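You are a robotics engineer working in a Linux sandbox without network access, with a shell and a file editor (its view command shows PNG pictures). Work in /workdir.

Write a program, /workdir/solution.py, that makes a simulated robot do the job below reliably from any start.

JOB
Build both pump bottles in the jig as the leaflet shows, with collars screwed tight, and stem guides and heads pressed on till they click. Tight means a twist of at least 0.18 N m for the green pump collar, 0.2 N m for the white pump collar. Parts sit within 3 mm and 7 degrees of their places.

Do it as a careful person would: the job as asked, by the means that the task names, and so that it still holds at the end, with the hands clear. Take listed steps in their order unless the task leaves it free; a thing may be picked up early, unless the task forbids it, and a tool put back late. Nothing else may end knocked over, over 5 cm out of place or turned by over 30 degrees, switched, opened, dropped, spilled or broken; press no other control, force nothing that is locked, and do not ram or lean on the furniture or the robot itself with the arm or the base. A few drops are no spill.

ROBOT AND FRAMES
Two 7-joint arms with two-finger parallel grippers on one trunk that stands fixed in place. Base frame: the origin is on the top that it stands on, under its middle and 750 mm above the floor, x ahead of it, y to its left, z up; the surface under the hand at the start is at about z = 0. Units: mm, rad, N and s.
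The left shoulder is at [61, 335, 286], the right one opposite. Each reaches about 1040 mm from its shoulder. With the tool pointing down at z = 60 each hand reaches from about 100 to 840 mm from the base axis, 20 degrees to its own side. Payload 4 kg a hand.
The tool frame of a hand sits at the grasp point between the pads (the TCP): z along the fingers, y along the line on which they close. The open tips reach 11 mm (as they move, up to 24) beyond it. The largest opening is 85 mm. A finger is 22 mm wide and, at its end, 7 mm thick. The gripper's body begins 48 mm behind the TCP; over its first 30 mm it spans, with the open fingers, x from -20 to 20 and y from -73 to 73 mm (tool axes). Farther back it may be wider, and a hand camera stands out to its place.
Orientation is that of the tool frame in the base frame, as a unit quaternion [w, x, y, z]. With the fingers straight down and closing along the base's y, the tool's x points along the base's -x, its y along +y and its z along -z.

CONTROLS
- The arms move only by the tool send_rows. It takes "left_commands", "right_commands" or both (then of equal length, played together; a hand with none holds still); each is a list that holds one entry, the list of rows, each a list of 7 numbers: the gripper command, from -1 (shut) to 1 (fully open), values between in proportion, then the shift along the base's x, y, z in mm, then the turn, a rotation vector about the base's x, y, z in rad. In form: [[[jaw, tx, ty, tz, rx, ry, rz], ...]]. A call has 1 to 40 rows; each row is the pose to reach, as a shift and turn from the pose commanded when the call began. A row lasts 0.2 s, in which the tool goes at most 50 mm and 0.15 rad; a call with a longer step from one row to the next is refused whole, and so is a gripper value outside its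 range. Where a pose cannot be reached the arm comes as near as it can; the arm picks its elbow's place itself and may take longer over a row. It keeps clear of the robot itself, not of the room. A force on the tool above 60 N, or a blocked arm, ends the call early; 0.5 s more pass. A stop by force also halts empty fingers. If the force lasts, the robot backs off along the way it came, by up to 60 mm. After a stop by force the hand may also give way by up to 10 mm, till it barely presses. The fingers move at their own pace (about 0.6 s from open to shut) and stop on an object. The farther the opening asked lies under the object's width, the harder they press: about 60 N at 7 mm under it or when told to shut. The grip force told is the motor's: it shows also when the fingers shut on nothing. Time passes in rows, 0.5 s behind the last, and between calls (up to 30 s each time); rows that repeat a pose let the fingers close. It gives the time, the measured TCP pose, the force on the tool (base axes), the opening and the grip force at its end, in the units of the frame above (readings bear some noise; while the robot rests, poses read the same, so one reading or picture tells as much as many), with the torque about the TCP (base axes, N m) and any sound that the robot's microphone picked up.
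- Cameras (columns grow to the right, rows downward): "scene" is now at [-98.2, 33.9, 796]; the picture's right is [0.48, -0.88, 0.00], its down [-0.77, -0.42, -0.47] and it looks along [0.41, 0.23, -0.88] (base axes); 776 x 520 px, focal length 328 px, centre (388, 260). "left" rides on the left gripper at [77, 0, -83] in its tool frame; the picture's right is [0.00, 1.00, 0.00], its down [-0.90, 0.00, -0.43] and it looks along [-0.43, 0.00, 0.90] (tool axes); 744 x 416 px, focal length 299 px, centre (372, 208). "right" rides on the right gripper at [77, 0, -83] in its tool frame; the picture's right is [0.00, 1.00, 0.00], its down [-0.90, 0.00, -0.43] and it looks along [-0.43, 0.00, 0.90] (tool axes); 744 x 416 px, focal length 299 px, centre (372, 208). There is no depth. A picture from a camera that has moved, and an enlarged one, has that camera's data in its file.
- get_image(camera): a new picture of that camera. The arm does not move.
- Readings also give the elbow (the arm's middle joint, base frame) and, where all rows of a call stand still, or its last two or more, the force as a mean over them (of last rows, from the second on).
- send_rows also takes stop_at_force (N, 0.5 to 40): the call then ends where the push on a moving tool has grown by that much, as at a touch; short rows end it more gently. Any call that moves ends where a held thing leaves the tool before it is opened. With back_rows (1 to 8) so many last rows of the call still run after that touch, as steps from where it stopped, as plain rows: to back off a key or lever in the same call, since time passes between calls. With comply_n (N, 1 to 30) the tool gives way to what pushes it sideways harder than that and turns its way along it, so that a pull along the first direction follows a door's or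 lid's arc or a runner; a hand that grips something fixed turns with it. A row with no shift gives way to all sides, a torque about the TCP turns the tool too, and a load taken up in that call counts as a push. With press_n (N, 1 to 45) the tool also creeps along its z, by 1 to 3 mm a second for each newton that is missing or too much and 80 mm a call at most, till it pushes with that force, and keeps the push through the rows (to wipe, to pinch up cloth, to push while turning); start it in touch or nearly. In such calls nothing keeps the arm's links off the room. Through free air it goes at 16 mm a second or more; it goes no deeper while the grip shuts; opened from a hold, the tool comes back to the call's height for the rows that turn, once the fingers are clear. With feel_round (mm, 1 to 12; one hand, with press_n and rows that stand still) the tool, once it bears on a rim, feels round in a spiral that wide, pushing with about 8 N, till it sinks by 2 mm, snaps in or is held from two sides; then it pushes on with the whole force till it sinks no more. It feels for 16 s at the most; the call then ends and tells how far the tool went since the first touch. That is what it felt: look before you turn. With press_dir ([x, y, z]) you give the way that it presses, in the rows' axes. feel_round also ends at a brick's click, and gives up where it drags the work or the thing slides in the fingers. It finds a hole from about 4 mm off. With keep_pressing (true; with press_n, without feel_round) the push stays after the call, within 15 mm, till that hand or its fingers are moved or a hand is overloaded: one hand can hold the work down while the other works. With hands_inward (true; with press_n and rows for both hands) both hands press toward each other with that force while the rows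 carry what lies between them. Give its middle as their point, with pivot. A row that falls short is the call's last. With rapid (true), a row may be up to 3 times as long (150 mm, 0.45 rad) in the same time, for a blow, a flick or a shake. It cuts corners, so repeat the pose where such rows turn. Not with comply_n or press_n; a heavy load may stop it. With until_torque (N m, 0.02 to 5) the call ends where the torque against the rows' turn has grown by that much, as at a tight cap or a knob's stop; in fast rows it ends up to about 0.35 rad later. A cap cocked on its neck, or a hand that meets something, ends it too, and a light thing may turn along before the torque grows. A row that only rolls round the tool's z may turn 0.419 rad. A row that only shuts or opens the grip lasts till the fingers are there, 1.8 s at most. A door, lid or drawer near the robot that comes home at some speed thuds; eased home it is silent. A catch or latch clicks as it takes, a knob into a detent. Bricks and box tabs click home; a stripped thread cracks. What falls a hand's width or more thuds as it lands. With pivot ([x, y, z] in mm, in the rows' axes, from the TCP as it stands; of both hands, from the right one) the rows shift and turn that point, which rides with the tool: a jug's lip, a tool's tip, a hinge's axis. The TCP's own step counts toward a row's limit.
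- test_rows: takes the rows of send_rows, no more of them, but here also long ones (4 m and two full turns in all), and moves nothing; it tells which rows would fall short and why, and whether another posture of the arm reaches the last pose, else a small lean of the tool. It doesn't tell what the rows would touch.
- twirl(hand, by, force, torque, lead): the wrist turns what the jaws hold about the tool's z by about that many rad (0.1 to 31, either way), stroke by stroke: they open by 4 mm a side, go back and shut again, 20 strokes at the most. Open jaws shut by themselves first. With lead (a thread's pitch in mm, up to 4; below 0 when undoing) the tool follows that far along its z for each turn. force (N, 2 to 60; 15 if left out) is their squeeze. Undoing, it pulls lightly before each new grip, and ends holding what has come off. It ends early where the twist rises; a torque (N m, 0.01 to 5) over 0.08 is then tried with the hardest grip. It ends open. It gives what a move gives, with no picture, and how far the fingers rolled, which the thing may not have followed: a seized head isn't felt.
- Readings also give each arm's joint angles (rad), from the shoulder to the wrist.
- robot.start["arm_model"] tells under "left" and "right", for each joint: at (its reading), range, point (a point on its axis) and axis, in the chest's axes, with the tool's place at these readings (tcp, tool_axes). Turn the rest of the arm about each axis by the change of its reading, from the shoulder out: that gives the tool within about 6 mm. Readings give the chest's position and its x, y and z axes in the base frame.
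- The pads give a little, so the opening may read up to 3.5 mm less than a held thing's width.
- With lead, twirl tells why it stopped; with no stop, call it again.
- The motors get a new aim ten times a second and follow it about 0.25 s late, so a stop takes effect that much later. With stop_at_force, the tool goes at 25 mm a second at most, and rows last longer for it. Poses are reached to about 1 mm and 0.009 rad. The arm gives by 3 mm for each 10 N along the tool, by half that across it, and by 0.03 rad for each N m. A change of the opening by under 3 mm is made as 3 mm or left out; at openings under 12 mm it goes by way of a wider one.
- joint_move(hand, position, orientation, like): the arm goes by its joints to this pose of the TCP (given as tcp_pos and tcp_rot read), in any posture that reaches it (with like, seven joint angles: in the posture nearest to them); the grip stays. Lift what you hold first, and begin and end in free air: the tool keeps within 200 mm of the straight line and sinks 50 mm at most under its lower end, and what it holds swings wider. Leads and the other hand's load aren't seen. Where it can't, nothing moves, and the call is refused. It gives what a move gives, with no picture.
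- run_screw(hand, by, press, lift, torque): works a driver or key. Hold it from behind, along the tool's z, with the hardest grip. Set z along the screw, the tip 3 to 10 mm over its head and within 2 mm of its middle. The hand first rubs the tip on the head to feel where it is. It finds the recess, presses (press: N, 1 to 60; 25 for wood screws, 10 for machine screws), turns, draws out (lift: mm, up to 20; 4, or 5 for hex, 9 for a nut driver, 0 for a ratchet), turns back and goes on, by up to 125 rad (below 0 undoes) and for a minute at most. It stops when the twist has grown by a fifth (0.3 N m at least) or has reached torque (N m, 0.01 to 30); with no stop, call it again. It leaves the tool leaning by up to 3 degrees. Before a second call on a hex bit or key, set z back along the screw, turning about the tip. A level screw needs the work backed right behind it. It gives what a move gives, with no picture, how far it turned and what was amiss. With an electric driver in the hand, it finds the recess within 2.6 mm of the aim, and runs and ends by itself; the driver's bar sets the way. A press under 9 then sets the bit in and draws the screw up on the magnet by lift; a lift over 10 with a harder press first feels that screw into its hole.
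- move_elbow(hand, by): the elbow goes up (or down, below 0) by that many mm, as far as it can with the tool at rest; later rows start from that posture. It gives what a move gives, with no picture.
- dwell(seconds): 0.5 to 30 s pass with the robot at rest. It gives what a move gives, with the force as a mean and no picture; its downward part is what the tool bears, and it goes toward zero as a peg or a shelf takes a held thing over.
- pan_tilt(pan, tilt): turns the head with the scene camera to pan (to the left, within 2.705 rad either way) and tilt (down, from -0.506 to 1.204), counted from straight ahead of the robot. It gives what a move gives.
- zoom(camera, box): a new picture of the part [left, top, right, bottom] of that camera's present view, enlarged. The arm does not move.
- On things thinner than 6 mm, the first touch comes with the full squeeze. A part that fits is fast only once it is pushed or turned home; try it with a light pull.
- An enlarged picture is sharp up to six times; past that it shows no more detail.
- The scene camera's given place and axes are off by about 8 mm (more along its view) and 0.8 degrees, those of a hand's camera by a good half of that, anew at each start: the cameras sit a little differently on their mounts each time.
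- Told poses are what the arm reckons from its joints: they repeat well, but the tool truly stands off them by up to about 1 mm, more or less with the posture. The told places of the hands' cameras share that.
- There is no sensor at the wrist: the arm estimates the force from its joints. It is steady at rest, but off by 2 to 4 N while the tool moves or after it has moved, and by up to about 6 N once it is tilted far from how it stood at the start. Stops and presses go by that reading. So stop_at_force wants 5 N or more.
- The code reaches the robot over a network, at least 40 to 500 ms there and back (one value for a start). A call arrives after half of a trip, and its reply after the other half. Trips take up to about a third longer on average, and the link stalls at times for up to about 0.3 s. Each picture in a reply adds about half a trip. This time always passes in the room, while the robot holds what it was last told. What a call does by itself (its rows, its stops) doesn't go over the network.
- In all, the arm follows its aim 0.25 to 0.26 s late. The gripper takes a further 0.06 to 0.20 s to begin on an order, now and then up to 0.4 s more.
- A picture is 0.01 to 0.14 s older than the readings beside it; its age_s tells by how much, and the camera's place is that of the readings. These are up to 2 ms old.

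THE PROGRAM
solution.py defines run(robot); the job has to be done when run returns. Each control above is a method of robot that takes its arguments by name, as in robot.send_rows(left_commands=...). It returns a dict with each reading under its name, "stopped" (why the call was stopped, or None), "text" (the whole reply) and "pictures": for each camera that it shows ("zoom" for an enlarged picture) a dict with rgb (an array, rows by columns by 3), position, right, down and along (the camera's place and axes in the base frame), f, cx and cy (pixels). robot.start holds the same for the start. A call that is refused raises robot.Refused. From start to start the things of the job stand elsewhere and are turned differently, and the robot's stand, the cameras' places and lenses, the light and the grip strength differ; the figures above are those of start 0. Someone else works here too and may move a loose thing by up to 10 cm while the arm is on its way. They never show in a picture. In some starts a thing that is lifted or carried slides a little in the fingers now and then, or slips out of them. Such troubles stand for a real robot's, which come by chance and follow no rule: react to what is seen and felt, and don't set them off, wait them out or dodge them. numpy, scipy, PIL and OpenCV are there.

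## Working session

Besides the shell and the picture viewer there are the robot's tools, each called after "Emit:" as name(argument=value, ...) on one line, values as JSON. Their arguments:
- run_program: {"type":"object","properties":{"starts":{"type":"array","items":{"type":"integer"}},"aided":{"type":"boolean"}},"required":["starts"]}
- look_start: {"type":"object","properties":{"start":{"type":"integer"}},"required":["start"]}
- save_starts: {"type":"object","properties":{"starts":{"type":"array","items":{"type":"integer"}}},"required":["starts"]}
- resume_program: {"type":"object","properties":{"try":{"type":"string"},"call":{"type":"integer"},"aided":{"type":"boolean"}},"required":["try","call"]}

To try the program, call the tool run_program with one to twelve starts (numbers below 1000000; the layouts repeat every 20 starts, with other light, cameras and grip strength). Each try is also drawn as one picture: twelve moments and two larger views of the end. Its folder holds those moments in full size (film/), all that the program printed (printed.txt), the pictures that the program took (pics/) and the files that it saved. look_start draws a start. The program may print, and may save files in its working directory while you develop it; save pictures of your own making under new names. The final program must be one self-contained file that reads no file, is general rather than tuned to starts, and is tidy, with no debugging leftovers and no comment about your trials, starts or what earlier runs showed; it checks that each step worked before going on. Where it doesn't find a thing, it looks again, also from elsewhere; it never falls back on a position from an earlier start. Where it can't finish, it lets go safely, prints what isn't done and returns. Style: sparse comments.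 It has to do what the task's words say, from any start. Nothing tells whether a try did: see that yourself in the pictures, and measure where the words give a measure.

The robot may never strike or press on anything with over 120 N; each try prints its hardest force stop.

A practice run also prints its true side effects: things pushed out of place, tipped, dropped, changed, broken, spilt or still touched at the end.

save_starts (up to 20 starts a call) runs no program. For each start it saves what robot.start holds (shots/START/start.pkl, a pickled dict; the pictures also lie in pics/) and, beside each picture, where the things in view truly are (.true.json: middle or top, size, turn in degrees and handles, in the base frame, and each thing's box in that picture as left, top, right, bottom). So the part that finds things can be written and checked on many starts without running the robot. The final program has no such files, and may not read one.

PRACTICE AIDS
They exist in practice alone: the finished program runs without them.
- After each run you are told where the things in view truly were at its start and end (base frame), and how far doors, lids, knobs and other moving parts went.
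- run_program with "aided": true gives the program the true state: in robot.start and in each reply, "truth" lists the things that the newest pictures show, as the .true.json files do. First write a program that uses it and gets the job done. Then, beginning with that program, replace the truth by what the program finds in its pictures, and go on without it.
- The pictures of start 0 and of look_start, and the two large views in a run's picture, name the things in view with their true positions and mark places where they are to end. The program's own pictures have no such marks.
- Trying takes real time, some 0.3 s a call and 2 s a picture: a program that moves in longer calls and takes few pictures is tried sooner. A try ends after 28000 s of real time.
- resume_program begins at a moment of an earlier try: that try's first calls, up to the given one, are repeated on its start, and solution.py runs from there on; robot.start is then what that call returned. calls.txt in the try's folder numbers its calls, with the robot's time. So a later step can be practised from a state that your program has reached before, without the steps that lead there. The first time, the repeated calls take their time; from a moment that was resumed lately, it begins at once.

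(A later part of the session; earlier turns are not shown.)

```bash
cd /workdir; cat src/h_job.py
```

```text
# ---------------------------------------------------------------- moving parts about

LANDMARKS = {BOTTLE: [SOCKET], CHAMBER: [BOTTLE], BALL: [CHAMBER], SPRING: [CHAMBER], PISTON: [CHAMBER],
             COLLAR: [CHAMBER, PISTON], GUIDE: [PISTON, COLLAR], HEAD: [PISTON, GUIDE]}
OFFSETS = grid(*[np.arange(-28, 29) * .25] * 2, [0]).reshape(-1, 3)
PUSHES = 10, 17, 24, 31, 38, 45, 45
TIGHT = .32
ATTEMPTS, PATIENCE = 7, 2


class Hopeless(Exception):
    """The job cannot be finished."""


class Handler(Bench):
    attempt, upset = 0, False

    def go(self, arm, p, R, u):
        if not arm.travel(p, R, u, self.solids(arm)):
            raise Trouble(f'the {arm.side} arm finds no free way')

    def study(self, arm, parts, margin):
        X = np.concatenate([part.points() for part in parts])
        view = arm.look(np.concatenate([X + margin * way for way in CIRCLE[::12]]))
        return develop(view, parts[0].middle(), self.warmth)

    def carrier(self):
        return next((arm for arm in self.arms if arm.held), None)

    def rise(self, arm):
        """Goes straight up till the fingers and what they hold are above everything."""
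        low = arm.holding().lowest() if arm.held else arm.p[2] + lowest(arm.R, finger_points(arm.gap))
        if low < self.ceiling() - 1:
            arm.line(arm.p + (self.ceiling() - low) * UP, step=30.)

    def options(self, part, slants, goal, near=()):
        """The ways to take a part and bring it to a goal; either end of a lying spring may come first."""
        ways = [part] + [part.flipped()] * bool(part.kind is SPRING and lean(part.R[:, 2]) > 1)
        solids = self.solids(None, [part]), self.solids(None, [part, *near])
        for arm in self.arms:
            for way in ways:
                for plan in plans(arm, way, part.kind.hold, slants, goal, self.ceiling(), *solids):
                    plan.cost += .6 * (not self.other(arm).parked())
                    yield plan

    def ways_in(self, part, pump):
        """Plans that bring a part straight into a pump; one that is pressed or screwed on has to be gripped square."""
        slants = part.kind.hold.slants
        if max(slants) < .5 and lean(part.R[:, 2]) > .1:
            return []
        return list(self.options(part, slants, into_pump(part.kind, pump.axis, self.spout_axes), pump.parts.values()))

    def ways_round(self, part, pump):
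        """Plans that take a fallen part by its heel, so that the other hand can have its top."""
        solids = self.solids(None, [part])
        for arm, heel in product(self.arms, part.kind.heels if lean(part.R[:, 2]) > 1.1 else ()):
            for plan in plans(arm, part, heel, heel.slants, held_out(self.other(arm)), self.ceiling(), solids, solids):
                stretch = norm(SHOULDER[self.other(arm).side][:2] - pump.axis)
                plan.cost += 4 + stretch / 300 + 2 * part.kind.heels.index(heel)
                yield plan

    def take(self, options):
        """Picks a part up by the cheapest of the plans; returns the arm."""
        plan = min(options, key=lambda plan: plan.cost)
        arm, part, kind = plan.arm, plan.part, plan.part.kind
        self.make_way(arm)
        arm.failed.append(plan.start[1])
        arm.grip(plan.opening)
        self.go(arm, *plan.start)
        views = [self.study(arm, [part], 20)]
        p, R = part.foot + part.R @ plan.grip[0], part.R @ plan.grip[1]
        hover = p - HOVER * R[:, 2]
        arm.move(vec(*hover[:2], arm.p[2]), R)
        arm.move(hover)
        views.append(self.study(arm, [part], 12))
        listed, screens = self.at_place(part)[0], self.screens(self.at_place(part))
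        seen = refined(part, views, screens)
        note('take', part, arm.side, 'cost %.1f slant %.2f' % (plan.cost, lean(-plan.grip[1][:, 2])), plan.opening, seen.foot, difference(seen, part), round(rating(seen, views, screens), 2))  #dbg
        plain = max(rating(seen, views, screens), (kind is not SPRING) * sharpness(seen, views, screens).mean() - .35)
        if plain < (.2 if self.suspicion(part) else .42):
            arm.failed.pop()
            self.forget(part)
            raise Trouble(f'the {part} is not where it was')
        wrong_way = kind in self.fallen and kind in (COLLAR, GUIDE) and upside_down(seen, views[-1])
        listed.foot, listed.R = (seen.flipped().foot, seen.flipped().R) if wrong_way else (seen.foot, seen.R)
        if wrong_way:
            raise Trouble(f'the {part} stands on its other end')
        p, R = seen.foot + seen.R @ plan.grip[0], seen.R @ plan.grip[1]
        if finger_room(p[None], R[None], [plan.opening], self.solids(None, [listed])) < -1.5:
            raise Trouble(f'the {part} has to be taken another way')
        self.reach(arm, p, R, part)
        arm.clasp(seen, plan.hold)
        self.forget(seen, arm.holds())
        self.fallen.add(kind)
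        arm.holding()
        arm.line(arm.p + 25 * UP, step=6.)
        self.rise(arm)
        arm.holding()
        return arm

    def reach(self, arm, p, R, part):
        """Brings the open fingers round a part, the last stretch by feel."""
        arm.move(p - 32 * R[:, 2], R)
        if arm.touch(p, 3.) and norm(arm.p - p) > 2:
            for either in self.arms:
                either.failed += [R, R @ about(2, np.pi)]
            raise Trouble(f'the fingers met something on their way to the {part}')

    def hand_over(self, giver, pump):
        """Passes a part that is held by its heel to the other hand; returns that arm."""
        taker, kind = self.other(giver), giver.held.kind
        self.make_way(giver)
        options = list(handovers(giver, taker, into_pump(kind, pump.axis, self.spout_axes), self.ceiling(),
                                 self.solids(), self.solids(None, pump.parts.values())))
        if not options:
            raise Trouble(f'the {giver.held} cannot be passed to the other hand')
        cost, offer, start, grip = min(options, key=lambda option: option[0])
        note('hand over', giver.held, giver.side, round(cost, 1), offer[0], offer[1][:, 2], start[1][:, 2], grip[0])  #dbg
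        self.go(giver, *offer)
        taker.grip(kind.width + 13)
        self.go(taker, *start)
        part = giver.holding()
        try:
            self.reach(taker, part.foot + part.R @ grip[0], part.R @ grip[1], part)
            taker.clasp(part, kind.hold)
            note('   forces', giver.read('ft_force'), taker.read('ft_force'), giver.gap)  #dbg
        finally:
            empty, hold = (giver, giver.hold) if taker.holds() else (taker, kind.hold)
            empty.held = None
            empty.grip(hold.width + 13)
            empty.line(empty.p - APART * empty.R[:, 2], step=20.)
        if not taker.holds():
            raise Trouble(f'the {taker.side} hand missed the {part}')
        return taker

    def bring(self, arm, goals, near=()):
        """Carries the held part over the first goal that it can reach; returns how it is to be put there."""
        for goal in goals:
            way = placing(arm, arm.held.kind, arm.grasp(), goal, self.ceiling(), self.solids(None, near), arm.joints())
            if way:
                self.make_way(arm)
                self.go(arm, *way.start)
                return way
        raise Trouble(f'the {arm.held} cannot be put down with this grip')

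    def examine(self, arm, marks):
        """A picture of the marks and of any held part, whose place in the hand it measures."""
        if not arm.held:
            return self.study(arm, marks, 7)
        view = self.study(arm, marks + [arm.holding()], 7)
        p, R = view.hand
        part = in_hand(arm.held.carried(p, R), view)
        arm.held = part.carried(-R.T @ p, R.T)
        view.screens += part.screens()
        return view

    def set_down(self, arm):
        """Puts the held part on a free spot of the table."""
        spots = self.free_spots(arm.p)
        way = self.bring(arm, [onto_table(arm.held.kind, *spots, slants) for slants in (None, LYING, LEANING)])
        self.examine(arm, [])
        p, R = arm.pose_for(way.foot, way.axes)
        arm.move(vec(*p[:2], arm.p[2]), R)
        arm.move(p + 30 * UP)
        arm.touch(p - 4 * UP, 2.)
        note('   set down', arm.held, arm.holding().foot, way.foot, way.axes[:, 2])  #dbg
        part = arm.holding()
        if part.foot[2] > way.foot[2] + 8:
            self.fittings.setdefault('unknown', []).append(Rod(part.middle() * vec(1, 1, 0), part.foot, 20))
            raise Trouble(f'something lies under the {part}')
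        part = arm.release()
        part.foot[2] -= part.lowest()
        self.last_seen[part.kind] = part.middle()
        if lean(way.axes[:, 2]) < .05:
            self.loose.append(part)
        self.rise(arm)

    def shove(self, options):
        """Pushes a part along the table by the cheapest of the plans, and looks where it has gone."""
        cost, arm, part, start, p, push = min(options, key=lambda option: option[0])
        note('shove', part, cost, arm.side, push, start[1][:, 1:].T.ravel())  #dbg
        self.make_way(arm)
        arm.failed.append(start[1])
        arm.grip(0)
        self.go(arm, *start)
        if arm.touch(p, 5.) and norm(arm.p - p) > 3:
            raise Trouble(f'the fingers met something on their way to the {part}')
        arm.touch(arm.p + push, 5.)
        self.forget(part, True)
        self.last_seen[part.kind] += arm.p - p
        self.fallen.add(part.kind)
        arm.line(arm.p - 8 * unit(push))
        self.rise(arm)
        self.hunt(part.kind)

    def promising(self, options):
        """Whether there is a plan to try; a tight one is not tried again and again."""
        return any(plan.cost < 12 or self.attempt % 3 < 2 for plan in options)

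    def rearrange(self, parts):
        """Moves one of the parts to open ground, pushing it if it cannot be gripped; returns whether it could."""
        options = [plan for part in parts
                   for plan in self.options(part, ANY, onto_table(part.kind, *self.free_spots(part.foot)))]
        if self.promising(options):
            self.set_down(self.take(options))
            return True
        options = [option for part, arm in product(parts, self.arms)
                   for option in shoves(arm, part, self.ceiling(), self.solids(None, [part]))]
        if options:
            self.shove(options)
        return bool(options)

    def neighbours(self, part):
        """The loose parts of other kinds round a part, each in a list of its own, the nearest first."""
        others = [other for other in self.loose if other.kind is not part.kind]
        apart = {other: clearance(other.points(), 0, part.solids(), 60.) for other in others}
        return [[other] for other in sorted(apart, key=apart.get) if apart[other] < 45]

    def part_arms(self):
        """Where both arms are out, parks one of them, if it can the empty one."""
        for arm in sorted(self.arms, key=lambda arm: not arm.held):
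            if not (self.left.parked() or self.right.parked()):
                with suppress(Trouble):
                    self.make_way(arm)

    def recover(self):
        """Gets both hands into free air, and notes where a part was lost."""
        for arm in sorted(self.arms, key=lambda arm: -arm.p[2]):
            arm.call('dwell', seconds=.5)
            arm.resync()
            if arm.held and not arm.holds():
                self.last_seen[arm.held.kind], arm.held = arm.p, None
            if not arm.held and arm.read('grasp_force') > 4:
                arm.ease()
                arm.grip(min(arm.gap + 14, 85))
            self.rise(arm)
        self.part_arms()
        self.upset = False

    def persist(self, step, *arguments, attempts=ATTEMPTS):
        """Repeats a step till it works, getting the hands clear in between; returns whether it did."""
        for arm in self.arms:
            arm.failed = []
        self.jig_checked = False
        for attempt in range(attempts):
            self.attempt = attempt
            try:
                if self.upset:
                    self.recover()
                step(*arguments)
                return True
            except (Trouble, self.robot.Refused, ValueError, cv2.error) as trouble:
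                print(trouble)
                note('TROUBLE', '' if isinstance(trouble, Trouble) else traceback.format_exc())  #dbg
                self.upset = True
        return False


# ---------------------------------------------------------------- the job

class Job(Handler):

    def sight(self, arm, pump, kinds):
        """Measures where the pump's axis is, stepping aside if the hand hides it."""
        marks, screens = [pump.parts[kind] for kind in kinds], self.screens(pump.parts.values())
        views = [self.examine(arm, marks)]

        def hidden():
            return sum(len(mark.outline(view, screens)[0]) for mark in marks for view in views) < 45
        if hidden():
            p, sides = arm.p, arm.p + np.outer([70, -70], arm.R[:, 1])
            cost = arm.paths(np.stack([[p, p], sides]), np.stack([arm.R] * 2), arm.gap, self.solids(arm))[1]
            for side in sides[cheapest(cost + sides[:, :2].sum(1) / 500, 1)]:
                arm.move(side)
                views.append(self.examine(arm, marks))
                arm.move(p)
        shift, score = level_shift(marks, views, screens, 5, .02)
        note('   sight', shift, round(score, 2), pump.axis + shift[:2], [sum(len(mark.outline(view, screens)[0]) for mark in marks) for view in views])  #dbg
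        if hidden() or (score < .5 and self.jig_checked):
            return
        if score < .5:
            self.jig_doubted = True
            raise Trouble(f'the {marks[0]} is not where it was')
        pump.shift(shift * (.4 if BOTTLE in kinds else 1))

    def feel_in(self, arm, pump, axes, pecks):
        """Lowers the held part into the pump; where it lands on an edge, it tries the likeliest other places."""
        kind, axis = arm.held.kind, vec(*pump.axis, 0)
        rest = rest_height(kind, *arm.grasp())

        def lower():
            arm.touch(arm.p + (rest - 2.5 * (rest == kind.rest) - arm.holding().foot[2]) * UP, 1.2)
            return arm.holding().foot[2] < rest + 2.5
        arm.move(*arm.pose_for(axis + (self.ceiling() - 10) * UP, axes))
        likely = (1 + (norm(OFFSETS) ** 2 + (OFFSETS @ arm.R[:, 1]) ** 2) / 2) ** -2
        errors, height = [np.zeros(3)], kind.entry
        for peck in range(pecks):
            aim = OFFSETS[likely.argmax()] - np.mean(errors, 0)
            arm.move(*arm.pose_for(axis + aim + height * UP, axes))
            entered, part = lower(), arm.holding()
            landed, height = (part.middle() - axis) * vec(1, 1, 0), min(part.foot[2] + 3, kind.entry + 3)
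            note('   felt', aim[:2], landed[:2], round(part.foot[2], 1), arm.read('ft_force'))  #dbg
            if not entered and kind in (CHAMBER, COLLAR):
                arm.wobble(axis + landed + NECK * UP)
                note('   wobbled', arm.holding().foot - axis, arm.read('ft_force'))  #dbg
                sunk = arm.holding().foot[2]
                entered = sunk < rest + 2.5 or (sunk < part.foot[2] - 3 and lower())
                if not entered and kind is CHAMBER and sunk < (60 if peck >= PATIENCE else 50):
                    entered = self.let_drop(arm)
                if not entered:
                    arm.line(arm.p + (height + 4 - arm.holding().foot[2]) * UP, step=10.)
                    arm.resync()
            if entered and (kind not in (GUIDE, HEAD) or self.press_on(arm, pump)):
                return True
            likely = likely * (1 - .9 * np.exp(-.5 * (norm(OFFSETS - landed) / (.5 + .15 * norm(landed))) ** 2))
            errors.append(landed - aim)
        return False

    def let_drop(self, arm):
        """Lets go of a chamber caught in the neck; returns whether it falls home, and takes it again if not."""
        part = arm.release()
        if part.foot[2] > CHAMBER.seat + 12:
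            arm.clasp(part, CHAMBER.hold)
        if not arm.holds():
            arm.held = None
        note('   let drop', part.foot, not arm.held)  #dbg
        return not arm.held

    def press_on(self, arm, pump):
        """Presses the held part on, gripping anew if it slides; returns False for a head that has missed its stem."""
        for _ in range(2):
            clicked, missed = self.press(arm)
            if clicked or missed:
                return clicked
            part = arm.release()
            part.foot = vec(*pump.axis, part.kind.rest)
            arm.line(vec(*arm.p[:2], part.foot[2] + arm.grip_height))
            arm.clasp(part, arm.hold)
        raise Trouble(f'the {arm.held} does not click')

    def press(self, arm):
        """Pushes harder and harder; returns whether it clicked, and whether it stood on an edge."""
        start = aim = arm.read('tcp_pos')
        outward, last = unit((aim - SHOULDER[arm.side]) * vec(1, 1, 0)), 4

        def push(force):
            nonlocal last
            back = (aim - arm.read('tcp_pos')) * vec(1, 1, 0) - .06 * (force - last) * outward
            rows, last = np.outer(np.minimum(np.arange(1, 9) / 4, 1), np.r_[back, 0, 0, 0]), force
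            text = arm.rows(rows, press_n=force, press_dir=[0, 0, -1], keep_pressing=True)['text']
            note('   press', force, arm.read('tcp_pos') - start, round(arm.holding().foot[2], 1), arm.read('ft_force'))  #dbg
            return 'snap' in text or 'click' in text
        for force in PUSHES:
            clicked = push(force)
            missed = arm.held.kind is HEAD and force > 15 and start[2] - arm.read('tcp_pos')[2] < 1 and not clicked
            if clicked or missed:
                break
        aim = arm.read('tcp_pos')
        for force in [last / 2] * (last > 20) + [3]:
            clicked |= push(force)
        return clicked, missed

    def put_in(self, arm, pump):
        kind = arm.held.kind
        way = self.bring(arm, [into_pump(kind, pump.axis, self.spout_axes)], pump.parts.values())
        for pecks in (7, 20):
            self.sight(arm, pump, LANDMARKS[kind])
            if self.feel_in(arm, pump, way.axes, pecks):
                break
            self.rise(arm)
            arm.move(*way.start[:2])
        else:
            raise Trouble(f'the {arm.held} does not go in')
        if arm.held:
            arm.release()
        self.last_seen[kind], part = vec(*pump.axis, 0), pump.fitted(kind, self.spout_axes)
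        if kind in (BALL, SPRING):
            sure = self.look_down(arm, pump, kind)
        else:
            sure = 1 if kind in (GUIDE, HEAD) else self.seated(pump, part, self.look_over(arm, part, way))
        if sure < .62:
            raise Trouble(f'the {part} has not stayed in its place')
        pump.parts[kind] = part
        self.fallen.discard(kind)
        if kind is HEAD:
            self.aim_spout(arm, pump, way)
        self.rise(arm)

    def look_over(self, arm, part, way):
        """Pictures from two places of a part that was just let go."""
        arm.move(arm.p + (max(self.ceiling(), part.at(part.kind.height)[2] + 18) + 30 - arm.p[2]) * UP)
        views = [self.study(arm, [part], 8)]
        arm.move(way.start[0] + max(arm.p[2] - way.start[0][2], 0) * UP, way.start[1])
        return views + [self.study(arm, [part], 8)]

    def seated(self, pump, part, views):
        """From 0 to 1, how plainly the views show a part upright in its place."""
        seen, score = relocated(part, views, self.screens(pump.parts.values()))
        rim = seen.at(part.kind.height) + (part.kind.mouth + .5) * CIRCLE
        filled = np.mean([sample(view.maps[part.colour], view.project(rim)) for view in views])
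        note('   check', part, difference(seen, part), round(score, 2), 'fill', round(filled, 2))  #dbg
        score *= 1 if part.kind is BOTTLE else ramp(filled, .2, .55)
        height, tilt = (6, .2) if part.kind is COLLAR else (4.5, .1)
        return score * (abs(seen.foot[2] - part.foot[2]) < height and lean(seen.R[:, 2]) < tilt)

    def look_down(self, arm, pump, kind):
        """Looks down the chamber; returns from 0 to 1 how plainly it holds the ball or the spring."""
        self.rise(arm)
        chamber = pump.parts[CHAMBER]
        try:
            self.make_way(arm)
            arm.vantage(vec(*pump.axis, MOUTH), 190, UP, ALL_ROUND, self.solids(arm), [0])
        except Trouble:
            arm = self.other(arm)
            self.make_way(arm)
            arm.vantage(vec(*pump.axis, MOUTH), 190, UP, ALL_ROUND, self.solids(arm), [0])
        view = self.study(arm, [chamber], 8)
        shine = glint(kind, view, pump.axis + level_shift([chamber], [view], (), 3)[0][:2])
        note('   bore', kind.name, round(shine, 2))  #dbg
        return ramp(shine, .35, .85) if kind is BALL else ramp(shine, .2, .47)

    def turned_up_in(self, pump, kind):
        """Whether a part that went missing over the pump is in its place after all."""
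        if kind in (GUIDE, HEAD) or not self.missing(kind) or norm(self.last_seen.get(kind, UP)[:2] - pump.axis) > 60:
            return False
        part, arm = pump.fitted(kind, self.spout_axes), self.arms[int(pump is self.pumps[1])]
        if kind in (BALL, SPRING):
            return self.look_down(arm, pump, kind) > .62
        return self.seated(pump, part, self.views_of(arm, part.middle(), (50, 50))) > .6

    def aim_spout(self, arm, pump, way):
        """Turns a head that has clicked on till its spout points along the jig."""
        head, p, R = pump.parts[HEAD], arm.p, arm.R
        for _ in range(3):
            seen, score = relocated(head, self.look_over(arm, head, way), self.screens(pump.parts.values()))
            note('   spout', difference(seen, head), round(score, 2))  #dbg
            error = difference(seen, head)[5]
            if abs(error) < .05 or score < .55:
                return
            arm.move(vec(*p[:2], arm.p[2]), about(2, error) @ R)
            arm.touch(p, 3.)
            arm.grip(HEAD.width - 4)
            arm.line(arm.p, R)
            arm.grip(HEAD.width + 10)

    def fetch(self, kind, pump):
        """Picks up a suitable part, first moving it or its neighbours if it has to; returns the arm."""
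        for _ in range(5):
            self.hunt(kind)
            parts = [part for part in self.loose if str(part) == str(pump.model(kind))]
            if not parts:
                raise Hopeless(f'the {pump.model(kind)} cannot be found')
            options = [plan for part in parts for plan in (*self.ways_in(part, pump), *self.ways_round(part, pump))]
            if self.promising(options) or not any(map(self.rearrange, [parts, *self.neighbours(parts[0])])):
                if options:
                    return self.take(options)
                break
        self.forget(parts[0], self.attempt < 4)
        raise Trouble(f'the {parts[0]} cannot be gripped')

    def install(self, kind, pump):
        arm = self.carrier()
        if kind in pump.parts:
            return
        self.follow_jig(self.other(arm) if arm and kind in (BOTTLE, CHAMBER) else arm or self.left)
        if arm and (self.attempt % 2 == 0 or arm.held.kind is not kind):
            self.set_down(arm)
        elif not arm and self.attempt and self.turned_up_in(pump, kind):
            pump.parts[kind] = pump.fitted(kind, self.spout_axes)
            return
        arm = self.carrier() or self.fetch(kind, pump)
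        self.put_in(self.hand_over(arm, pump) if arm.hold in kind.heels else arm, pump)

    def crowded(self, part):
        """Whether a part would be hard to take once the pumps beside it have been built up to its step."""
        step, later = ORDER.index(part.kind), copy.copy(self)
        later.loose = [other for other in self.loose if ORDER.index(other.kind) >= step]
        later.pumps = [Pump(pump.glass, pump.trim, socket) for pump, socket in zip(self.pumps, self.sockets)]
        for pump in later.pumps:
            pump.parts.update({kind: pump.fitted(kind, self.spout_axes) for kind in ORDER[:step + 1]})
        own = [pump for pump in later.pumps if str(pump.model(part.kind)) == str(part)][-1]
        del own.parts[part.kind]
        return not any(plan.cost < 7 for plan in later.ways_in(part, own))

    def tidy(self):
        """Looks for the parts not found yet, and moves those that lie too near the jig to open ground."""
        if self.carrier():
            self.set_down(self.carrier())
        for kind in ORDER:
            self.hunt(kind, 2)
        for kind in ORDER[3:]:
            for _ in range(3):
                near = [part for part in self.loose if norm(self.sockets - part.middle()).min() < 130]
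                if not self.rearrange([part for part in near if part.kind is kind and self.crowded(part)]):
                    break

    def twists(self, arm):
        """The torque against a clockwise turn, as the turning and as the holding hand feel it."""
        return vec(arm.read('wrist_torque')[2], -self.other(arm).read('wrist_torque')[2])

    def screw(self, pump):
        """Screws a collar tight with one hand while the other holds the bottle."""
        self.follow_jig(self.left)
        solids = self.solids(None, pump.parts.values())
        options = [option for arm in self.arms
                   for option in screwings(arm, self.other(arm), pump.axis, self.ceiling(), solids)]
        if not options:
            raise Hopeless(f'the {pump.glass} bottle cannot be held')
        cost, holder, over, hold, first, length = min(options, key=lambda option: option[0])
        note('screw plan', round(cost, 1), holder.side, -over[1][:, 2], over[2], -first[1][:, 2], first[2], round(length, 2))  #dbg
        arm, collar = self.other(holder), pump.parts[COLLAR]
        self.make_way(holder)
        holder.failed.append(over[1])
        arm.failed.append(first[1])
        holder.grip(85)
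        self.go(holder, *over)
        if holder.touch(hold, 5.):
            raise Trouble(f'the hand met something on its way to the {pump.glass} bottle')
        holder.grip(BELLY.width - 8.5)
        note('   hold', holder.gap, holder.read('grasp_force'), holder.read('ft_force'))  #dbg
        arm.grip(COLLAR_GAP)
        self.go(arm, *first)
        self.sight(arm, pump, [PISTON, COLLAR])
        arm.move(vec(*wrench_place(pump.axis, 0, first[1])[:2], arm.p[2]))
        self.wind(arm, pump, first[1], length)
        arm.move(*first[:2])
        holder.grip(85)
        self.make_way(holder)
        holder.move(over[0])
        pump.tight = True

    def wind(self, arm, pump, start, length):
        """Turns the collar stroke by stroke till the hand feels it tight."""
        rolls = np.linspace(0, length, int(length / .13) + 2)
        R, collar, squeeze = about(2, -rolls) @ start, pump.parts[COLLAR], 4.
        for _ in range(int(20 / length) + 4):
            path = wrench_place(pump.axis, collar.foot[2], R) - np.outer(rolls, PITCH / (2 * np.pi) * UP)
            arm.line(path[0], R[0], 8.)
            if pump.twist > TIGHT:
                return
            arm.grip(COLLAR.width - squeeze)
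            if abs(arm.gap - COLLAR.width) > 3.5:
                raise Trouble(f'the {collar} is not between the fingers')
            before = arm.measured()[1]
            stroke = np.c_[path - path[0], -np.outer(rolls, UP)][1:]
            reply = arm.rows(stroke, press_n=7, press_dir=[0, 0, -1], until_torque=.3)
            rolled = -rotvec(arm.measured()[1] @ before.T)[2]
            pump.turned += rolled
            collar.foot[2] = max(COLLAR.rest - pump.turned * PITCH / (2 * np.pi), COLLAR.seat)
            note('   stroke', round(rolled, 2), round(pump.turned, 2), arm.read('tcp_pos') - path[0], arm.gap, arm.read('grasp_force'), arm.read('ft_force'), bool(reply['stopped']))  #dbg
            trying = pump.turned > (7 if reply['stopped'] else 12)
            if trying:
                arm.rows(np.outer(np.arange(1, 6) / 5, [0, 0, 0, 0, 0, -.15]))
                twists = self.twists(arm)
            arm.ease()
            arm.grip(COLLAR_GAP)
            if trying:
                pump.twist = min(twists - self.twists(arm))
                note('   twist', twists - self.twists(arm), round(pump.twist, 2))  #dbg
                squeeze = min(squeeze + (pump.turned > 9.5), 10)
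        raise Trouble(f'the {collar} does not come tight')

    def build(self):
        if not self.persist(self.explore, attempts=3):
            raise Hopeless('the work cannot be made out')
        self.persist(self.tidy, attempts=3)
        for kind in ORDER:
            for pump in self.pumps:
                if not self.persist(self.install, kind, pump):
                    raise Hopeless(f'the {pump.model(kind)} will not go into the {pump.glass} pump')
                if kind is COLLAR and not self.persist(self.screw, pump, attempts=4):
                    raise Hopeless(f'the {pump.trim} collar cannot be screwed tight')

    def withdraw(self):
        """Puts down what is still held and takes both hands away."""
        if self.carrier():
            self.set_down(self.carrier())
        self.part_arms()
        for arm in self.arms:
            arm.park(self.solids(arm))


def run(robot):
    job = Job(robot)
    try:
        job.build()
        print('Both pumps are built.')
    except Hopeless as reason:
        print(f'Stopped: {reason}.')
        for pump in job.pumps:
            undone = [kind.name for kind in ORDER if kind not in pump.parts]
            undone += [] if pump.tight else ['tightening the collar']
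            print(f"Not done on the {pump.glass} bottle: {', '.join(undone) or 'nothing'}.")
        job.upset = True
    job.persist(job.withdraw, attempts=3)
```

```bash
cd /workdir; grep -n "" runs/041_start568/out.txt | grep -n -i -E "piston|in hand|does not|peck" | head -60; sed -n '/^def in_hand/,/^def [a-z_]*(/p' src/d_fit.py
```

```text
17:17:[19 56s] found piston [331.78  24.09   6.02] [ 0. -0.  1.] 0.8
18:18:[19 56s] found piston [286.16 123.15   1.73] [-0.05  0.73  0.68] 0.76
34:34:[51 197s]    in hand False [ 0.    0.   -0.03] 0.97
38:38:[69 240s]    in hand False [0.5 0.  0. ] 0.82
44:44:[90 285s]    in hand False [-1.  1.  0.] 0.9
50:50:[111 326s]    in hand False [0.  0.5 0. ] 0.73
56:56:[133 371s]    in hand False [-0.5  1.5  0. ] 0.68
62:62:[154 418s]    in hand False [ 0.   0.5 -0. ] 0.92
68:68:[175 458s]    in hand False [ 0.  0. -0.] 0.99
85:85:[243 642s] take piston right cost 0.2 slant 0.00 21.0 [332.41  24.93   6.02] [ 0.64  0.85  0.   -0.    0.    0.  ] 0.9
87:87:[250 657s]    in hand False [-0.5 -1.   0. ] 0.97
90:90:[258 672s]    check piston [ 0.67  0.01 -3.35  0.    0.01  0.  ] 0.84 fill 0.99
91:91:[265 697s] take piston left cost 4.3 slant 1.32 21.0 [286.38 124.9    2.39] [ 0.11  1.4   1.01  0.02 -0.    0.  ] 0.43
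93:93:[272 711s]    in hand True [-2.5   4.   -0.06] 0.81
94:94:[274 713s]    in hand False [0. 0. 0.] 0.85
103:103:[293 745s]    in hand False [0. 0. 0.] 0.84
104:104:[295 747s]    in hand False [0. 0. 0.] 0.86
126:126:the piston does not go in
128:128:[343 826s]    in hand False [0. 0. 0.] 0.84
137:137:[361 856s]    in hand False [0. 0. 0.] 0.85
159:159:the piston does not go in
161:161:[408 942s]    in hand False [ 0.5 -1.   0. ] 0.99
162:162:[411 950s]    set down piston [451.05 332.84   4.39] [451.35 332.93   7.79] [-0.5  -0.87  0.  ]
165:165:[421 983s] found piston [450.92 331.08   9.71] [-0.49 -0.86 -0.12] 0.91
166:166:[427 1020s] take piston left cost 4.5 slant 1.32 21.0 [450.86 331.62   9.72] [-0.1   0.56  0.    0.    0.   -0.  ] 1.0
168:168:[434 1040s]    in hand True [-2.    4.5  -0.03] 0.83
169:169:[436 1043s]    in hand False [0. 0. 0.] 0.82
178:178:[455 1074s]    in hand False [0. 0. 0.] 0.83
179:179:[457 1076s]    in hand False [0. 0. 0.] 0.83
201:201:the piston does not go in
203:203:[505 1157s]    in hand False [0. 0. 0.] 0.83
212:212:[523 1186s]    in hand False [0. 0. 0.] 0.83
234:234:the piston does not go in
236:236:[570 1273s]    in hand False [ 0.5  -1.    0.03] 0.94
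237:237:[573 1282s]    set down piston [414.75 323.02   3.65] [414.47 323.04   7.8 ] [ 0.87 -0.5   0.  ]
240:240:[583 1303s] found piston [415.27 322.28   9.72] [ 0.86 -0.5  -0.12] 0.89
241:241:[589 1340s] take piston left cost 4.8 slant 1.32 21.0 [415.18 322.42   9.72] [-0.09  0.13  0.   -0.    0.   -0.  ] 1.0
243:243:[596 1362s]    in hand True [-2.5   5.   -0.03] 0.79
244:244:[598 1364s]    in hand False [0. 0. 0.] 0.8
253:253:[617 1396s]    in hand False [0. 0. 0.] 0.78
254:254:[619 1398s]    in hand False [0. 0. 0.] 0.79
276:276:the piston does not go in
278:278:[667 1478s]    in hand False [0. 0. 0.] 0.8
287:287:[685 1508s]    in hand False [0. 0. 0.] 0.78
309:309:the piston does not go in
311:311:[732 1593s]    in hand False [ 0.5 -1.   0. ] 0.99
312:312:[735 1602s]    set down piston [450.83 332.86   4.31] [451.35 332.93   7.8 ] [-0.5  -0.87  0.  ]
315:315:[745 1635s] found piston [450.64 331.21   9.71] [-0.49 -0.86 -0.12] 0.92
316:316:[752 1677s] take piston right cost 5.1 slant 1.32 21.0 [451.03 330.94   9.71] [ 0.31 -0.23 -0.    0.    0.   -0.  ] 0.99
318:318:[760 1694s]    in hand False [ 0.    0.   -0.06] 0.79
319:319:[762 1697s]    in hand False [-1.5  3.   0. ] 0.85
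322:322:[771 1712s]    check piston [-0.17  0.33 -0.24 -0.   -0.    0.  ] 0.89 fill 0.95
326:326:[786 1742s]    in hand False [ 0.  -0.5  0. ] 0.94
342:342:[818 1807s]    in hand False [-0.5  0.   0. ] 0.93
373:373:[941 2073s]    in hand False [-0.5 -0.5  0. ] 0.8
378:378:[959 2110s]    in hand False [0. 0. 0.] 0.76
406:406:[1069 2349s]    in hand False [-0.5  0.   0. ] 0.87
417:417:[1092 2399s]    in hand False [ 0. -1.  0.] 0.77
428:428:[1115 2454s]    in hand False [-1.   1.5  0. ] 0.96
440:440:[1141 2503s]    in hand False [ 0.    0.5  -0.03] 0.72
def in_hand(expected, view):
    """Where a held part is; it can only have slid or turned along the pads."""
    if expected.kind is SPRING:     # its coils give edges wherever it is
        return expected
    R, pitches = view.hand[1], np.arange(-10, 11) * .03 * (expected.kind is not BALL)
    x, z, pitch = grid(np.arange(-3, 3.1, .5), np.arange(-8, 8.1, .5), pitches).reshape(-1, 3).T
    changes = np.c_[np.outer(x, R[:, 0]) + np.outer(z, R[:, 2]), np.outer(pitch, R[:, 1])]
    scores = edge_scores([expected], [view], (), changes)
    best = np.argmax(scores - .012 * abs(x) - .008 * abs(z) - .25 * abs(pitch))
    slid = scores[best] > scores[(abs(x) < 1.1) & (abs(z) < 1.1) & (abs(pitch) < .04)].max() + .08
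    stiffness = leeway(vec(1, .4, 1.5) if slid else vec(.3, .3, .3), vec(.004, .04 if slid else .006), .02, R)
    note('   in hand', slid, np.r_[x[best], z[best], pitch[best]], round(scores[best], 2))  #dbg
    return fit(moved(expected, changes[best] * slid), [view], (), stiffness, (), (1.5, 1, .8, .8))


def support(part, views, screens=()):
```

```bash
cd /workdir; for d in runs/03[6-9]_start* runs/04[01]_start*; do [ -f $d/out.txt ] && awk -v d=$d '/take /{t=$0} /in hand True/{print d, $0, "|", substr(t,1,60); getline; print "      ", $0; getline; print "      ", $0; getline; print "      ", $0}' $d/out.txt; done | cut -c1-170 | head -150
```

```text
runs/037_start450 [857 2151s]    in hand True [ 1.   -3.    0.21] 0.66 [ 0.59  0.6  -2.61 -0.    0.2  -0.01] | [841 2114s] take white head left cost 13.4 slant 1.57 23.8 
       [857 2151s]    sight [-1.1 -0.2  0. ] 0.53 [278.56 254.57] [101]
       [860 2156s]    felt [0. 0.] [-0.05  0.21] 169.7 [-1.2 -0.7 -0.8]
       [862 2159s]    felt [ 0.02 -0.86] [ 0.05 -0.49] 169.8 [-1.4  0.9 -1.4]
runs/038_start532 [121 319s]    in hand True [-1.   2.5  0. ] 0.78 | [114 306s] take chamber right cost 2.6 slant 0.80 32.6 [309.
       [123 320s]    in hand False [0. 0. 0.] 0.75
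       [124 322s]    sight [-0.6 -1.8  0. ] 0.84 [176.95 201.16] [35, 68]
       [127 334s]    felt [0. 0.] [-0.45  0.23] 15.2 [-0.3 -1.1  4.8]
runs/038_start535 [516 1222s]    in hand True [-1.    0.    0.21] 0.74 | [509 1208s] take green head left cost 1.6 slant 0.00 37.0 [4
       [516 1222s]    sight [-0.1 -0.3  0. ] 0.83 [277.51 296.47] [105]
       [519 1228s]    felt [0. 0.] [ 0.54 -0.11] 164.3 [ 0.2 -0.3  3.5]
       [520 1231s]    press 10 [ 0.   0.1 -1.8] 162.5 [ 0.  -0.6  8.4]
runs/039_start546 [448 1006s]    in hand True [ 0.  -4.5  0. ] 0.97 | [441 994s] take white collar left cost 0.4 slant 0.00 42.1 [
       [448 1006s]    sight [-0.2 -0.2  0. ] 0.81 [277.32 202.39] [94]
       [451 1012s]    felt [0. 0.] [0.43 0.33] 132.4 [-0.1  0.   1.3]
       [452 1015s]    wobbled [  0.59   0.02 123.79] [-0.4 -0.1  4.4]
runs/039_start548 [284 707s]    in hand True [-3.  0.  0.] 0.94 | [277 694s] take piston left cost 0.3 slant 0.00 21.0 [330.77
       [284 707s]    sight [-0.7 -0.3  0. ] 0.9 [278.1 296.8] [76]
       [287 716s]    felt [0. 0.] [-0.07 -0.29] 112.1 [-0.2  1.9  2.4]
       [292 720s]    check piston [ 0.26  0.3  -0.63 -0.01 -0.01  0.  ] 0.84 fill 0.81
runs/039_start550 [577 1310s]    in hand True [ 0.    0.   -0.21] 0.82 | [570 1296s] take white guide left cost 1.0 slant 0.00 36.6 [
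       [577 1310s]    sight [ 0.4 -0.1  0. ] 0.79 [278.84 254.26] [141]
       [580 1320s]    felt [0. 0.] [ 0.24 -0.05] 144.7 [0.8 0.5 2.2]
       [582 1324s]    felt [-0.62 -0.48] [-0.06 -1.25] 137.2 [-0.5  0.8  1.8]
runs/039_start551 [109 315s]    in hand True [-2.   1.5  0. ] 0.91 | [102 300s] take brown bottle left cost 0.4 slant 0.00 37.0 [
       [109 315s]    sight [-0.3  0.1  0. ] 1.0 [277.84 202.79] [125]
       [112 325s]    felt [0. 0.] [ 0.01 -0.4 ] 6.2 [-0.6 -2.   4.6]
       [118 332s]    check brown bottle [-0.6  -0.43 -2.49  0.01  0.    0.  ] 0.89 fill 0.91
runs/040_start560 [50 182s]    in hand True [-3.    8.   -0.03] 0.86 | [43 170s] take blue bottle right cost 2.2 slant 0.25 37.0 [3
       [50 182s]    sight [0. 0. 0.] 1.0 [178.01 296.82] [84]
       [53 191s]    felt [0. 0.] [-0.02  0.35] 6.1 [-0.3 -0.9  2.1]
       [58 195s]    check blue bottle [-0.87  0.65 -2.01  0.01  0.01  0.  ] 0.89 fill 0.88
runs/040_start560 [118 303s]    in hand True [ 3. -3.  0.] 0.68 | [109 288s] take chamber right cost 2.6 slant 0.80 32.6 [323.
       [119 305s]    sight [ 1.  -0.9  0. ] 0.91 [179.15 202.12] [30, 58]
       [122 311s]    felt [0. 0.] [-0.45  0.42] 61.3 [ 1.3 -1.5 -0.3]
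       [123 313s]    wobbled [-0.79  1.07 60.99] [ 2.1 -3.   5.7]
runs/041_start567 [623 1274s]    in hand True [0.   0.   0.21] 0.56 | [616 1256s] take white head right cost 2.3 slant 0.20 37.0 [
       [623 1274s]    sight [-0.1  0.8  0. ] 0.64 [228.43 203.42] [112]
       [627 1282s]    felt [0. 0.] [ 0.37 -0.83] 166.5 [0.8 1.3 4.7]
       [628 1284s]    press 10 [ 0.3  0.3 -0.2] 166.3 [ 0.7  1.3 10.9]
runs/041_start567 [676 1370s]    in hand True [2.   4.   0.09] 0.77 | [616 1256s] take white head right cost 2.3 slant 0.20 37.0 [
       [676 1370s]    sight [-0.3  0.5  0. ] 0.35 [228.13 203.92] [112]
       the piston is not where it was
       [676 1370s] TROUBLE 
runs/041_start568 [272 711s]    in hand True [-2.5   4.   -0.06] 0.81 | [265 697s] take piston left cost 4.3 slant 1.32 21.0 [286.38
       [274 713s]    in hand False [0. 0. 0.] 0.85
       [275 715s]    sight [-0.1  1.4  0. ] 0.92 [278.59 200.58] [29, 33]
       [278 720s]    felt [0. 0.] [-0.11  0.05] 143.2 [0.2 0.  1.1]
runs/041_start568 [434 1040s]    in hand True [-2.    4.5  -0.03] 0.83 | [427 1020s] take piston left cost 4.5 slant 1.32 21.0 [450.8
       [436 1043s]    in hand False [0. 0. 0.] 0.82
       [437 1045s]    sight [0.3 0.5 0. ] 0.86 [279.09 204.38] [30, 35]
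       [440 1050s]    felt [0. 0.] [ 0.24 -0.18] 143.6 [0.8 0.2 0. ]
runs/041_start568 [596 1362s]    in hand True [-2.5   5.   -0.03] 0.79 | [589 1340s] take piston left cost 4.8 slant 1.32 21.0 [415.1
       [598 1364s]    in hand False [0. 0. 0.] 0.8
       [599 1366s]    sight [-0.1 -0.4  0. ] 0.91 [278.19 203.08] [30, 34]
       [602 1371s]    felt [0. 0.] [-0.64  0.19] 143.7 [ 1.8 -0.5  0.6]
runs/041_start573 [359 765s]    in hand True [ 0. -4.  0.] 0.95 | [352 754s] take white collar left cost 0.4 slant 0.00 42.1 [
       [359 765s]    sight [ 0.2 -0.5  0. ] 0.8 [277.93 202.88] [97]
       [362 773s]    felt [0. 0.] [ 0.06 -0.06] 122.5 [-0.7  0.9  1.3]
       [367 777s]    check white collar [ 0.05 -0.14  1.49  0.   -0.    0.  ] 0.89 fill 0.99
```

```bash
cd /workdir; sed -n 88,135p runs/041_start568/out.txt | cut -c1-150; sed -n 316,323p runs/041_start568/out.txt | cut -c1-150; cat tmp/rp.py; grep -n "PISTON" src/c_parts.py
```

```text
[250 657s]    sight [-0.6  0.   0. ] 0.9 [277.76 295.24] [78]
[253 667s]    felt [0. 0.] [ 0.26 -0.76] 111.5 [-1.   1.1  1.1]
[258 672s]    check piston [ 0.67  0.01 -3.35  0.    0.01  0.  ] 0.84 fill 0.99
[265 697s] take piston left cost 4.3 slant 1.32 21.0 [286.38 124.9    2.39] [ 0.11  1.4   1.01  0.02 -0.    0.  ] 0.43
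[268 704s]    gap 7.7 45.7 [ 2.72 -0.13 23.33]
[272 711s]    in hand True [-2.5   4.   -0.06] 0.81
[274 713s]    in hand False [0. 0. 0.] 0.85
[275 715s]    sight [-0.1  1.4  0. ] 0.92 [278.59 200.58] [29, 33]
[278 720s]    felt [0. 0.] [-0.11  0.05] 143.2 [0.2 0.  1.1]
[280 725s]    felt [0.56 0.47] [0.8  1.13] 137.3 [ 1.8  0.9 -0.5]
[282 728s]    felt [-0.29 -0.99] [-0.31 -0.71] 137.7 [ 1.7  1.7 -0.3]
[284 732s]    felt [ 0.72 -0.25] [1.23 0.43] 137.5 [1.2 1.4 1.7]
[286 735s]    felt [-0.62  0.42] [0.01 1.53] 137.3 [ 0.6  0.8 -0.1]
[288 738s]    felt [ 0.29 -0.96] [0.46 0.27] 137.4 [ 0.4  0.5 -1.5]
[290 742s]    felt [-1.2  -0.57] [-1.32  0.15] 137.5 [0.  0.8 0.2]
[293 745s]    in hand False [0. 0. 0.] 0.84
[295 747s]    in hand False [0. 0. 0.] 0.86
[296 749s]    sight [0.6 1.7 0. ] 0.9 [279.19 202.28] [31, 36]
[299 754s]    felt [0. 0.] [-0.1   0.39] 143.4 [0.2 0.5 0.8]
[301 758s]    felt [ 0.05 -0.7 ] [ 0.2  -0.41] 143.6 [0.4 0.4 0.2]
[303 761s]    felt [-0.76 -0.73] [-0.6  -0.81] 143.5 [1.4 0.8 3.3]
[305 765s]    felt [0.7 0.6] [1.11 0.95] 137.3 [1.  0.1 0.4]
[307 769s]    felt [-0.12  1.06] [0.01 1.15] 137.2 [ 0.3 -0.6  0.4]
[309 772s]    felt [-1.12 -0.18] [-0.39  0.65] 137.3 [ 0.5  0.5 -0.4]
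[311 776s]    felt [ 0.79 -0.52] [1.05 0.39] 137.4 [-0.6 -0.3  0.9]
[313 779s]    felt [ 0.03 -1.6 ] [ 0.17 -0.65] 137.5 [-0.4 -0.6  0.5]
[315 783s]    felt [-1.46 -0.66] [-1.21  0.51] 137.5 [-0.6  0.5  0.4]
[317 786s]    felt [-0.71 -2.24] [-0.06 -2.04] 137.5 [-0.4  2.4 -1.1]
[319 789s]    felt [-1.75 -1.46] [-1.34 -0.8 ] 137.5 [ 0.1  1.4 -1.1]
[321 793s]    felt [ 0.98 -1.23] [ 1.43 -0.26] 137.4 [-0.9  1.5 -0.4]
[323 796s]    felt [0.47 1.48] [0.31 1.3 ] 137.2 [-0.2 -0.1 -0.1]
[325 799s]    felt [1.   1.78] [1.51 1.81] 137.4 [-0.7  0.5  0.4]
[327 803s]    felt [-1.76 -2.44] [-1.46 -1.4 ] 137.7 [0.8 0.4 0.4]
[329 806s]    felt [ 0.73 -1.73] [ 1.38 -1.79] 137.5 [1.2 2.2 1. ]
[331 809s]    felt [-0.79  1.81] [-0.76  2.2 ] 137.5 [0.9 0.8 1.1]
[333 813s]    felt [-1.53 -3.19] [-1.02 -2.69] 137.7 [ 1.2  0.7 -0.9]
[335 816s]    felt [0.46 2.3 ] [0.2  2.24] 137.4 [1.3 0.9 0.3]
[337 820s]    felt [-2.51 -0.42] [-2.16  0.31] 137.6 [1.1 0.1 0.7]
the piston does not go in
[339 822s] TROUBLE 
[343 826s]    in hand False [0. 0. 0.] 0.84
[343 826s]    sight [-0.3  1.3  0. ] 0.84 [278.89 203.58] [65]
[346 833s]    felt [0. 0.] [0.02 0.51] 137.4 [ 1.7  0.1 -0.8]
[348 836s]    felt [-0.26 -0.76] [-0.27 -0.2 ] 137.5 [ 2.   0.4 -0.3]
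[350 840s]    felt [ 0.5 -0.6] [ 0.88 -0.06] 137.3 [1.  1.5 0.1]
[352 843s]    felt [-0.35 -1.4 ] [ 0.14 -1.19] 137.2 [ 0.2  1.  -0.1]
[354 846s]    felt [0.32 0.89] [0.14 1.41] 137.4 [-0.4  0.7  0.8]
[356 850s]    felt [-1.12 -1.14] [-0.43 -0.34] 137.5 [ 0.2  1.2 -0.3]
[752 1677s] take piston right cost 5.1 slant 1.32 21.0 [451.03 330.94   9.71] [ 0.31 -0.23 -0.    0.    0.   -0.  ] 0.99
[755 1684s]    gap 7.7 46.3 [ 3.1  -0.26 23.66]
[760 1694s]    in hand False [ 0.    0.   -0.06] 0.79
[762 1697s]    in hand False [-1.5  3.   0. ] 0.85
[763 1699s]    sight [-0.2  0.   0. ] 0.77 [279.19 203.98] [36, 42]
[766 1707s]    felt [0. 0.] [0.24 0.1 ] 124.3 [-2.5 -2.   0.6]
[771 1712s]    check piston [-0.17  0.33 -0.24 -0.   -0.    0.  ] 0.89 fill 0.95
[778 1727s] take green collar right cost 0.3 slant 0.00 42.1 [438.53 208.32   0.02] [ 0.18 -1.22  0.    0.   -0.    0.  ] 0.99
"""replay helpers: from tmp.rp import *"""
import pickle,glob,os,sys,time,re
import numpy as np, cv2
np.set_printoptions(precision=2,suppress=True,linewidth=220)
def note(*a): print(*a)
for _f in sorted(glob.glob(os.environ.get('SRC','/workdir/src')+'/?_*.py')): exec(compile(open(_f).read(),_f,'exec'))
def folder(r): return r if os.path.isdir(r) else sorted(glob.glob('/workdir/runs/'+r+'*'))[-1]
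class End(Exception): pass
class Replay:
    class Refused(Exception): pass
    def __init__(s,run):
        s.dir=folder(run); s.all=pickle.load(open(s.dir+'/log.pkl','rb')); s.log=[0]
        s.files={}
        for f in glob.glob(s.dir+'/pics/*.png'):
            n,c=os.path.basename(f)[:-4].split('_'); s.files[int(n),c]=f
        s.order=sorted(k for k in s.files if k[0]>0)
        mine=[(i,c) for i,l in enumerate(s.all) if i and not isinstance(l[2],str) for c in l[2]['pictures']]
        s.map=dict(zip(mine,s.order)); s.start=s.reply(0)
    def reply(s,i):
        r=dict(s.all[i][2]); r['pictures']={c:dict(p,rgb=cv2.imread(s.files[s.map[i,c] if i else (0,c)])[:,:,::-1].copy()) for c,p in r['pictures'].items()}
        return r
    def __getattr__(s,name):
        def g(**k):
            i=len(s.log)
            if i>=len(s.all) or s.all[i][0]!=name: raise End(f'{i} {name} {k}')
            s.log.append(0)
            if isinstance(s.all[i][2],str): raise s.Refused(s.all[i][2])
            return s.reply(i)
        return g
    def state(s,i): return next(l[2] for l in s.all[i::-1] if not isinstance(l[2],str) and 'left_tcp_pos' in l[2])
    def zooms(s): return [i for i,l in enumerate(s.all) if l[0]=='zoom']
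    def view(s,i):
        r=s.reply(i); h=s.all[i][1]['camera']
        if 'arms' not in s.__dict__:
            s.arms={k:Arm(s,k,dict(s.start)) for k in SHOULDER}
            F=[[vec(*map(float,x.split())) for x in m] for m in re.findall(r'fit \[(.*?)\] \[(.*?)\] \[(.*?)\]',open(s.dir+'/out.txt').read())]
            if '/023_' in s.dir and os.path.exists('/workdir/tmp/cal.pkl'):
                c=pickle.load(open('/workdir/tmp/cal.pkl','rb'))[s.dir[-3:]]; F=[(c[k][0][:,:2],c[k][1],c[k][2]*vec(0,1,1)) for k in ('right','left')]
            for k,f in zip(('right','left'),F): s.arms[k].correction,s.arms[k].cast=f[1:]; s.sockets=np.c_[f[0].reshape(2,2),[32,32]]
        a=s.arms[h]; a.readings=s.state(i); v=a.view(r['pictures']['zoom']); v.side=h; v.truth=r.get('truth'); v.index=i; v.state=a.readings
        return v
def montage(ims,n=3,w=560,out='/workdir/tmp/a.png'):
    a=[cv2.resize(np.ascontiguousarray(im[:,:,::-1]),(w,int(w*im.shape[0]/im.shape[1])),interpolation=cv2.INTER_AREA) for im in ims]
    h=max(x.shape[0] for x in a); a=[np.pad(x,((0,h-x.shape[0]),(0,0),(0,0))) for x in a]
    while len(a)%n: a.append(0*a[0])
    cv2.imwrite(out,np.vstack([np.hstack(a[i:i+n]) for i in range(0,len(a),n)]))
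def dots(im,uv,c=(255,0,0),r=1):
    for p in np.reshape(uv,(-1,2)):
        if np.isfinite(p).all() and abs(p).max()<5000: cv2.circle(im,(int(round(p[0]*8)),int(round(p[1]*8))),r*8,c,-1,cv2.LINE_AA,3)

def truth(r):
    T={}
    for l in r.all:
        if not isinstance(l[2],str):
            for t in l[2].get('truth') or []: T[t['name'],tuple(t['centre'])]=t
    return list(T.values())
KINDS={'bottle':BOTTLE,'chamber':CHAMBER,'ball':BALL,'spring':SPRING,'piston':PISTON,'collar':COLLAR,'guide':GUIDE,'head':HEAD}
def true_parts(T):
    out=[]
    for t in T:
        n=t['name']; k=[v for a,v in KINDS.items() if n.endswith(a)]
        if not k or n.startswith('green pump head') or t['centre'][0]>600: continue
        k=k[0]; c=next((c for c in('green','white','blue','brown') if c in n),{'spring':'steel','ball':'steel','piston':'cream','chamber':'cream'}.get(k.name))
        R=about(2,np.radians(t['yaw'] or 0))@about(0,np.radians(t['tilt'] or 0))
        f=vec(*t['centre'])-R[:,2]*k.height/2-(12.5*R[:,0]*-1 if k is HEAD else 0)
        p=Part(k,c,f,R); p.t=t; out.append(p)
    return out
def draw(view,parts,c=(255,0,0),up=1):
    im=cv2.resize(view.rgb,None,fx=up,fy=up,interpolation=cv2.INTER_CUBIC)
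    for p in parts: dots(im,(p.outline(view)[1]+.5)*up-.5,c,1)
    return im
def crop(im,view,X,half,up=1):
    u=(view.project(X)+.5)*up; h=half*view.scale(X)*up
    return cv2.warpAffine(im,np.array([[150/h,0,150-u[0]*150/h],[0,150/h,150-u[1]*150/h]]),(300,300),flags=cv2.INTER_AREA)
OLD={'left':vec(-1.3,4.5,-.6,-.1,.68,.64),'right':vec(.22,1.23,-5.09,.16,-1.42,.35)}
def old_views(run):
    out=[]; st=pickle.load(open('/workdir/shots/19/start.pkl','rb'))
    class Rb: start=st; log=[0]
    for l in pickle.load(open(folder(run)+'/log.pkl','rb')):
        if l['cam']=='scene': continue
        a=Arm(Rb,l['cam'],dict(st)); a.correction=OLD[l['cam']]; a.readings=l['state']; a.cast=vec(0,.03,-.09)
        v=a.view(l['pic']); v.tag=l['tag']; v.truth=l['truth']; v.side=l['cam']; v.state=l['state']; out.append(v)
    return out
62:PISTON = Kind(
80:ORDER = BOTTLE, CHAMBER, BALL, SPRING, PISTON, COLLAR, GUIDE, HEAD
```

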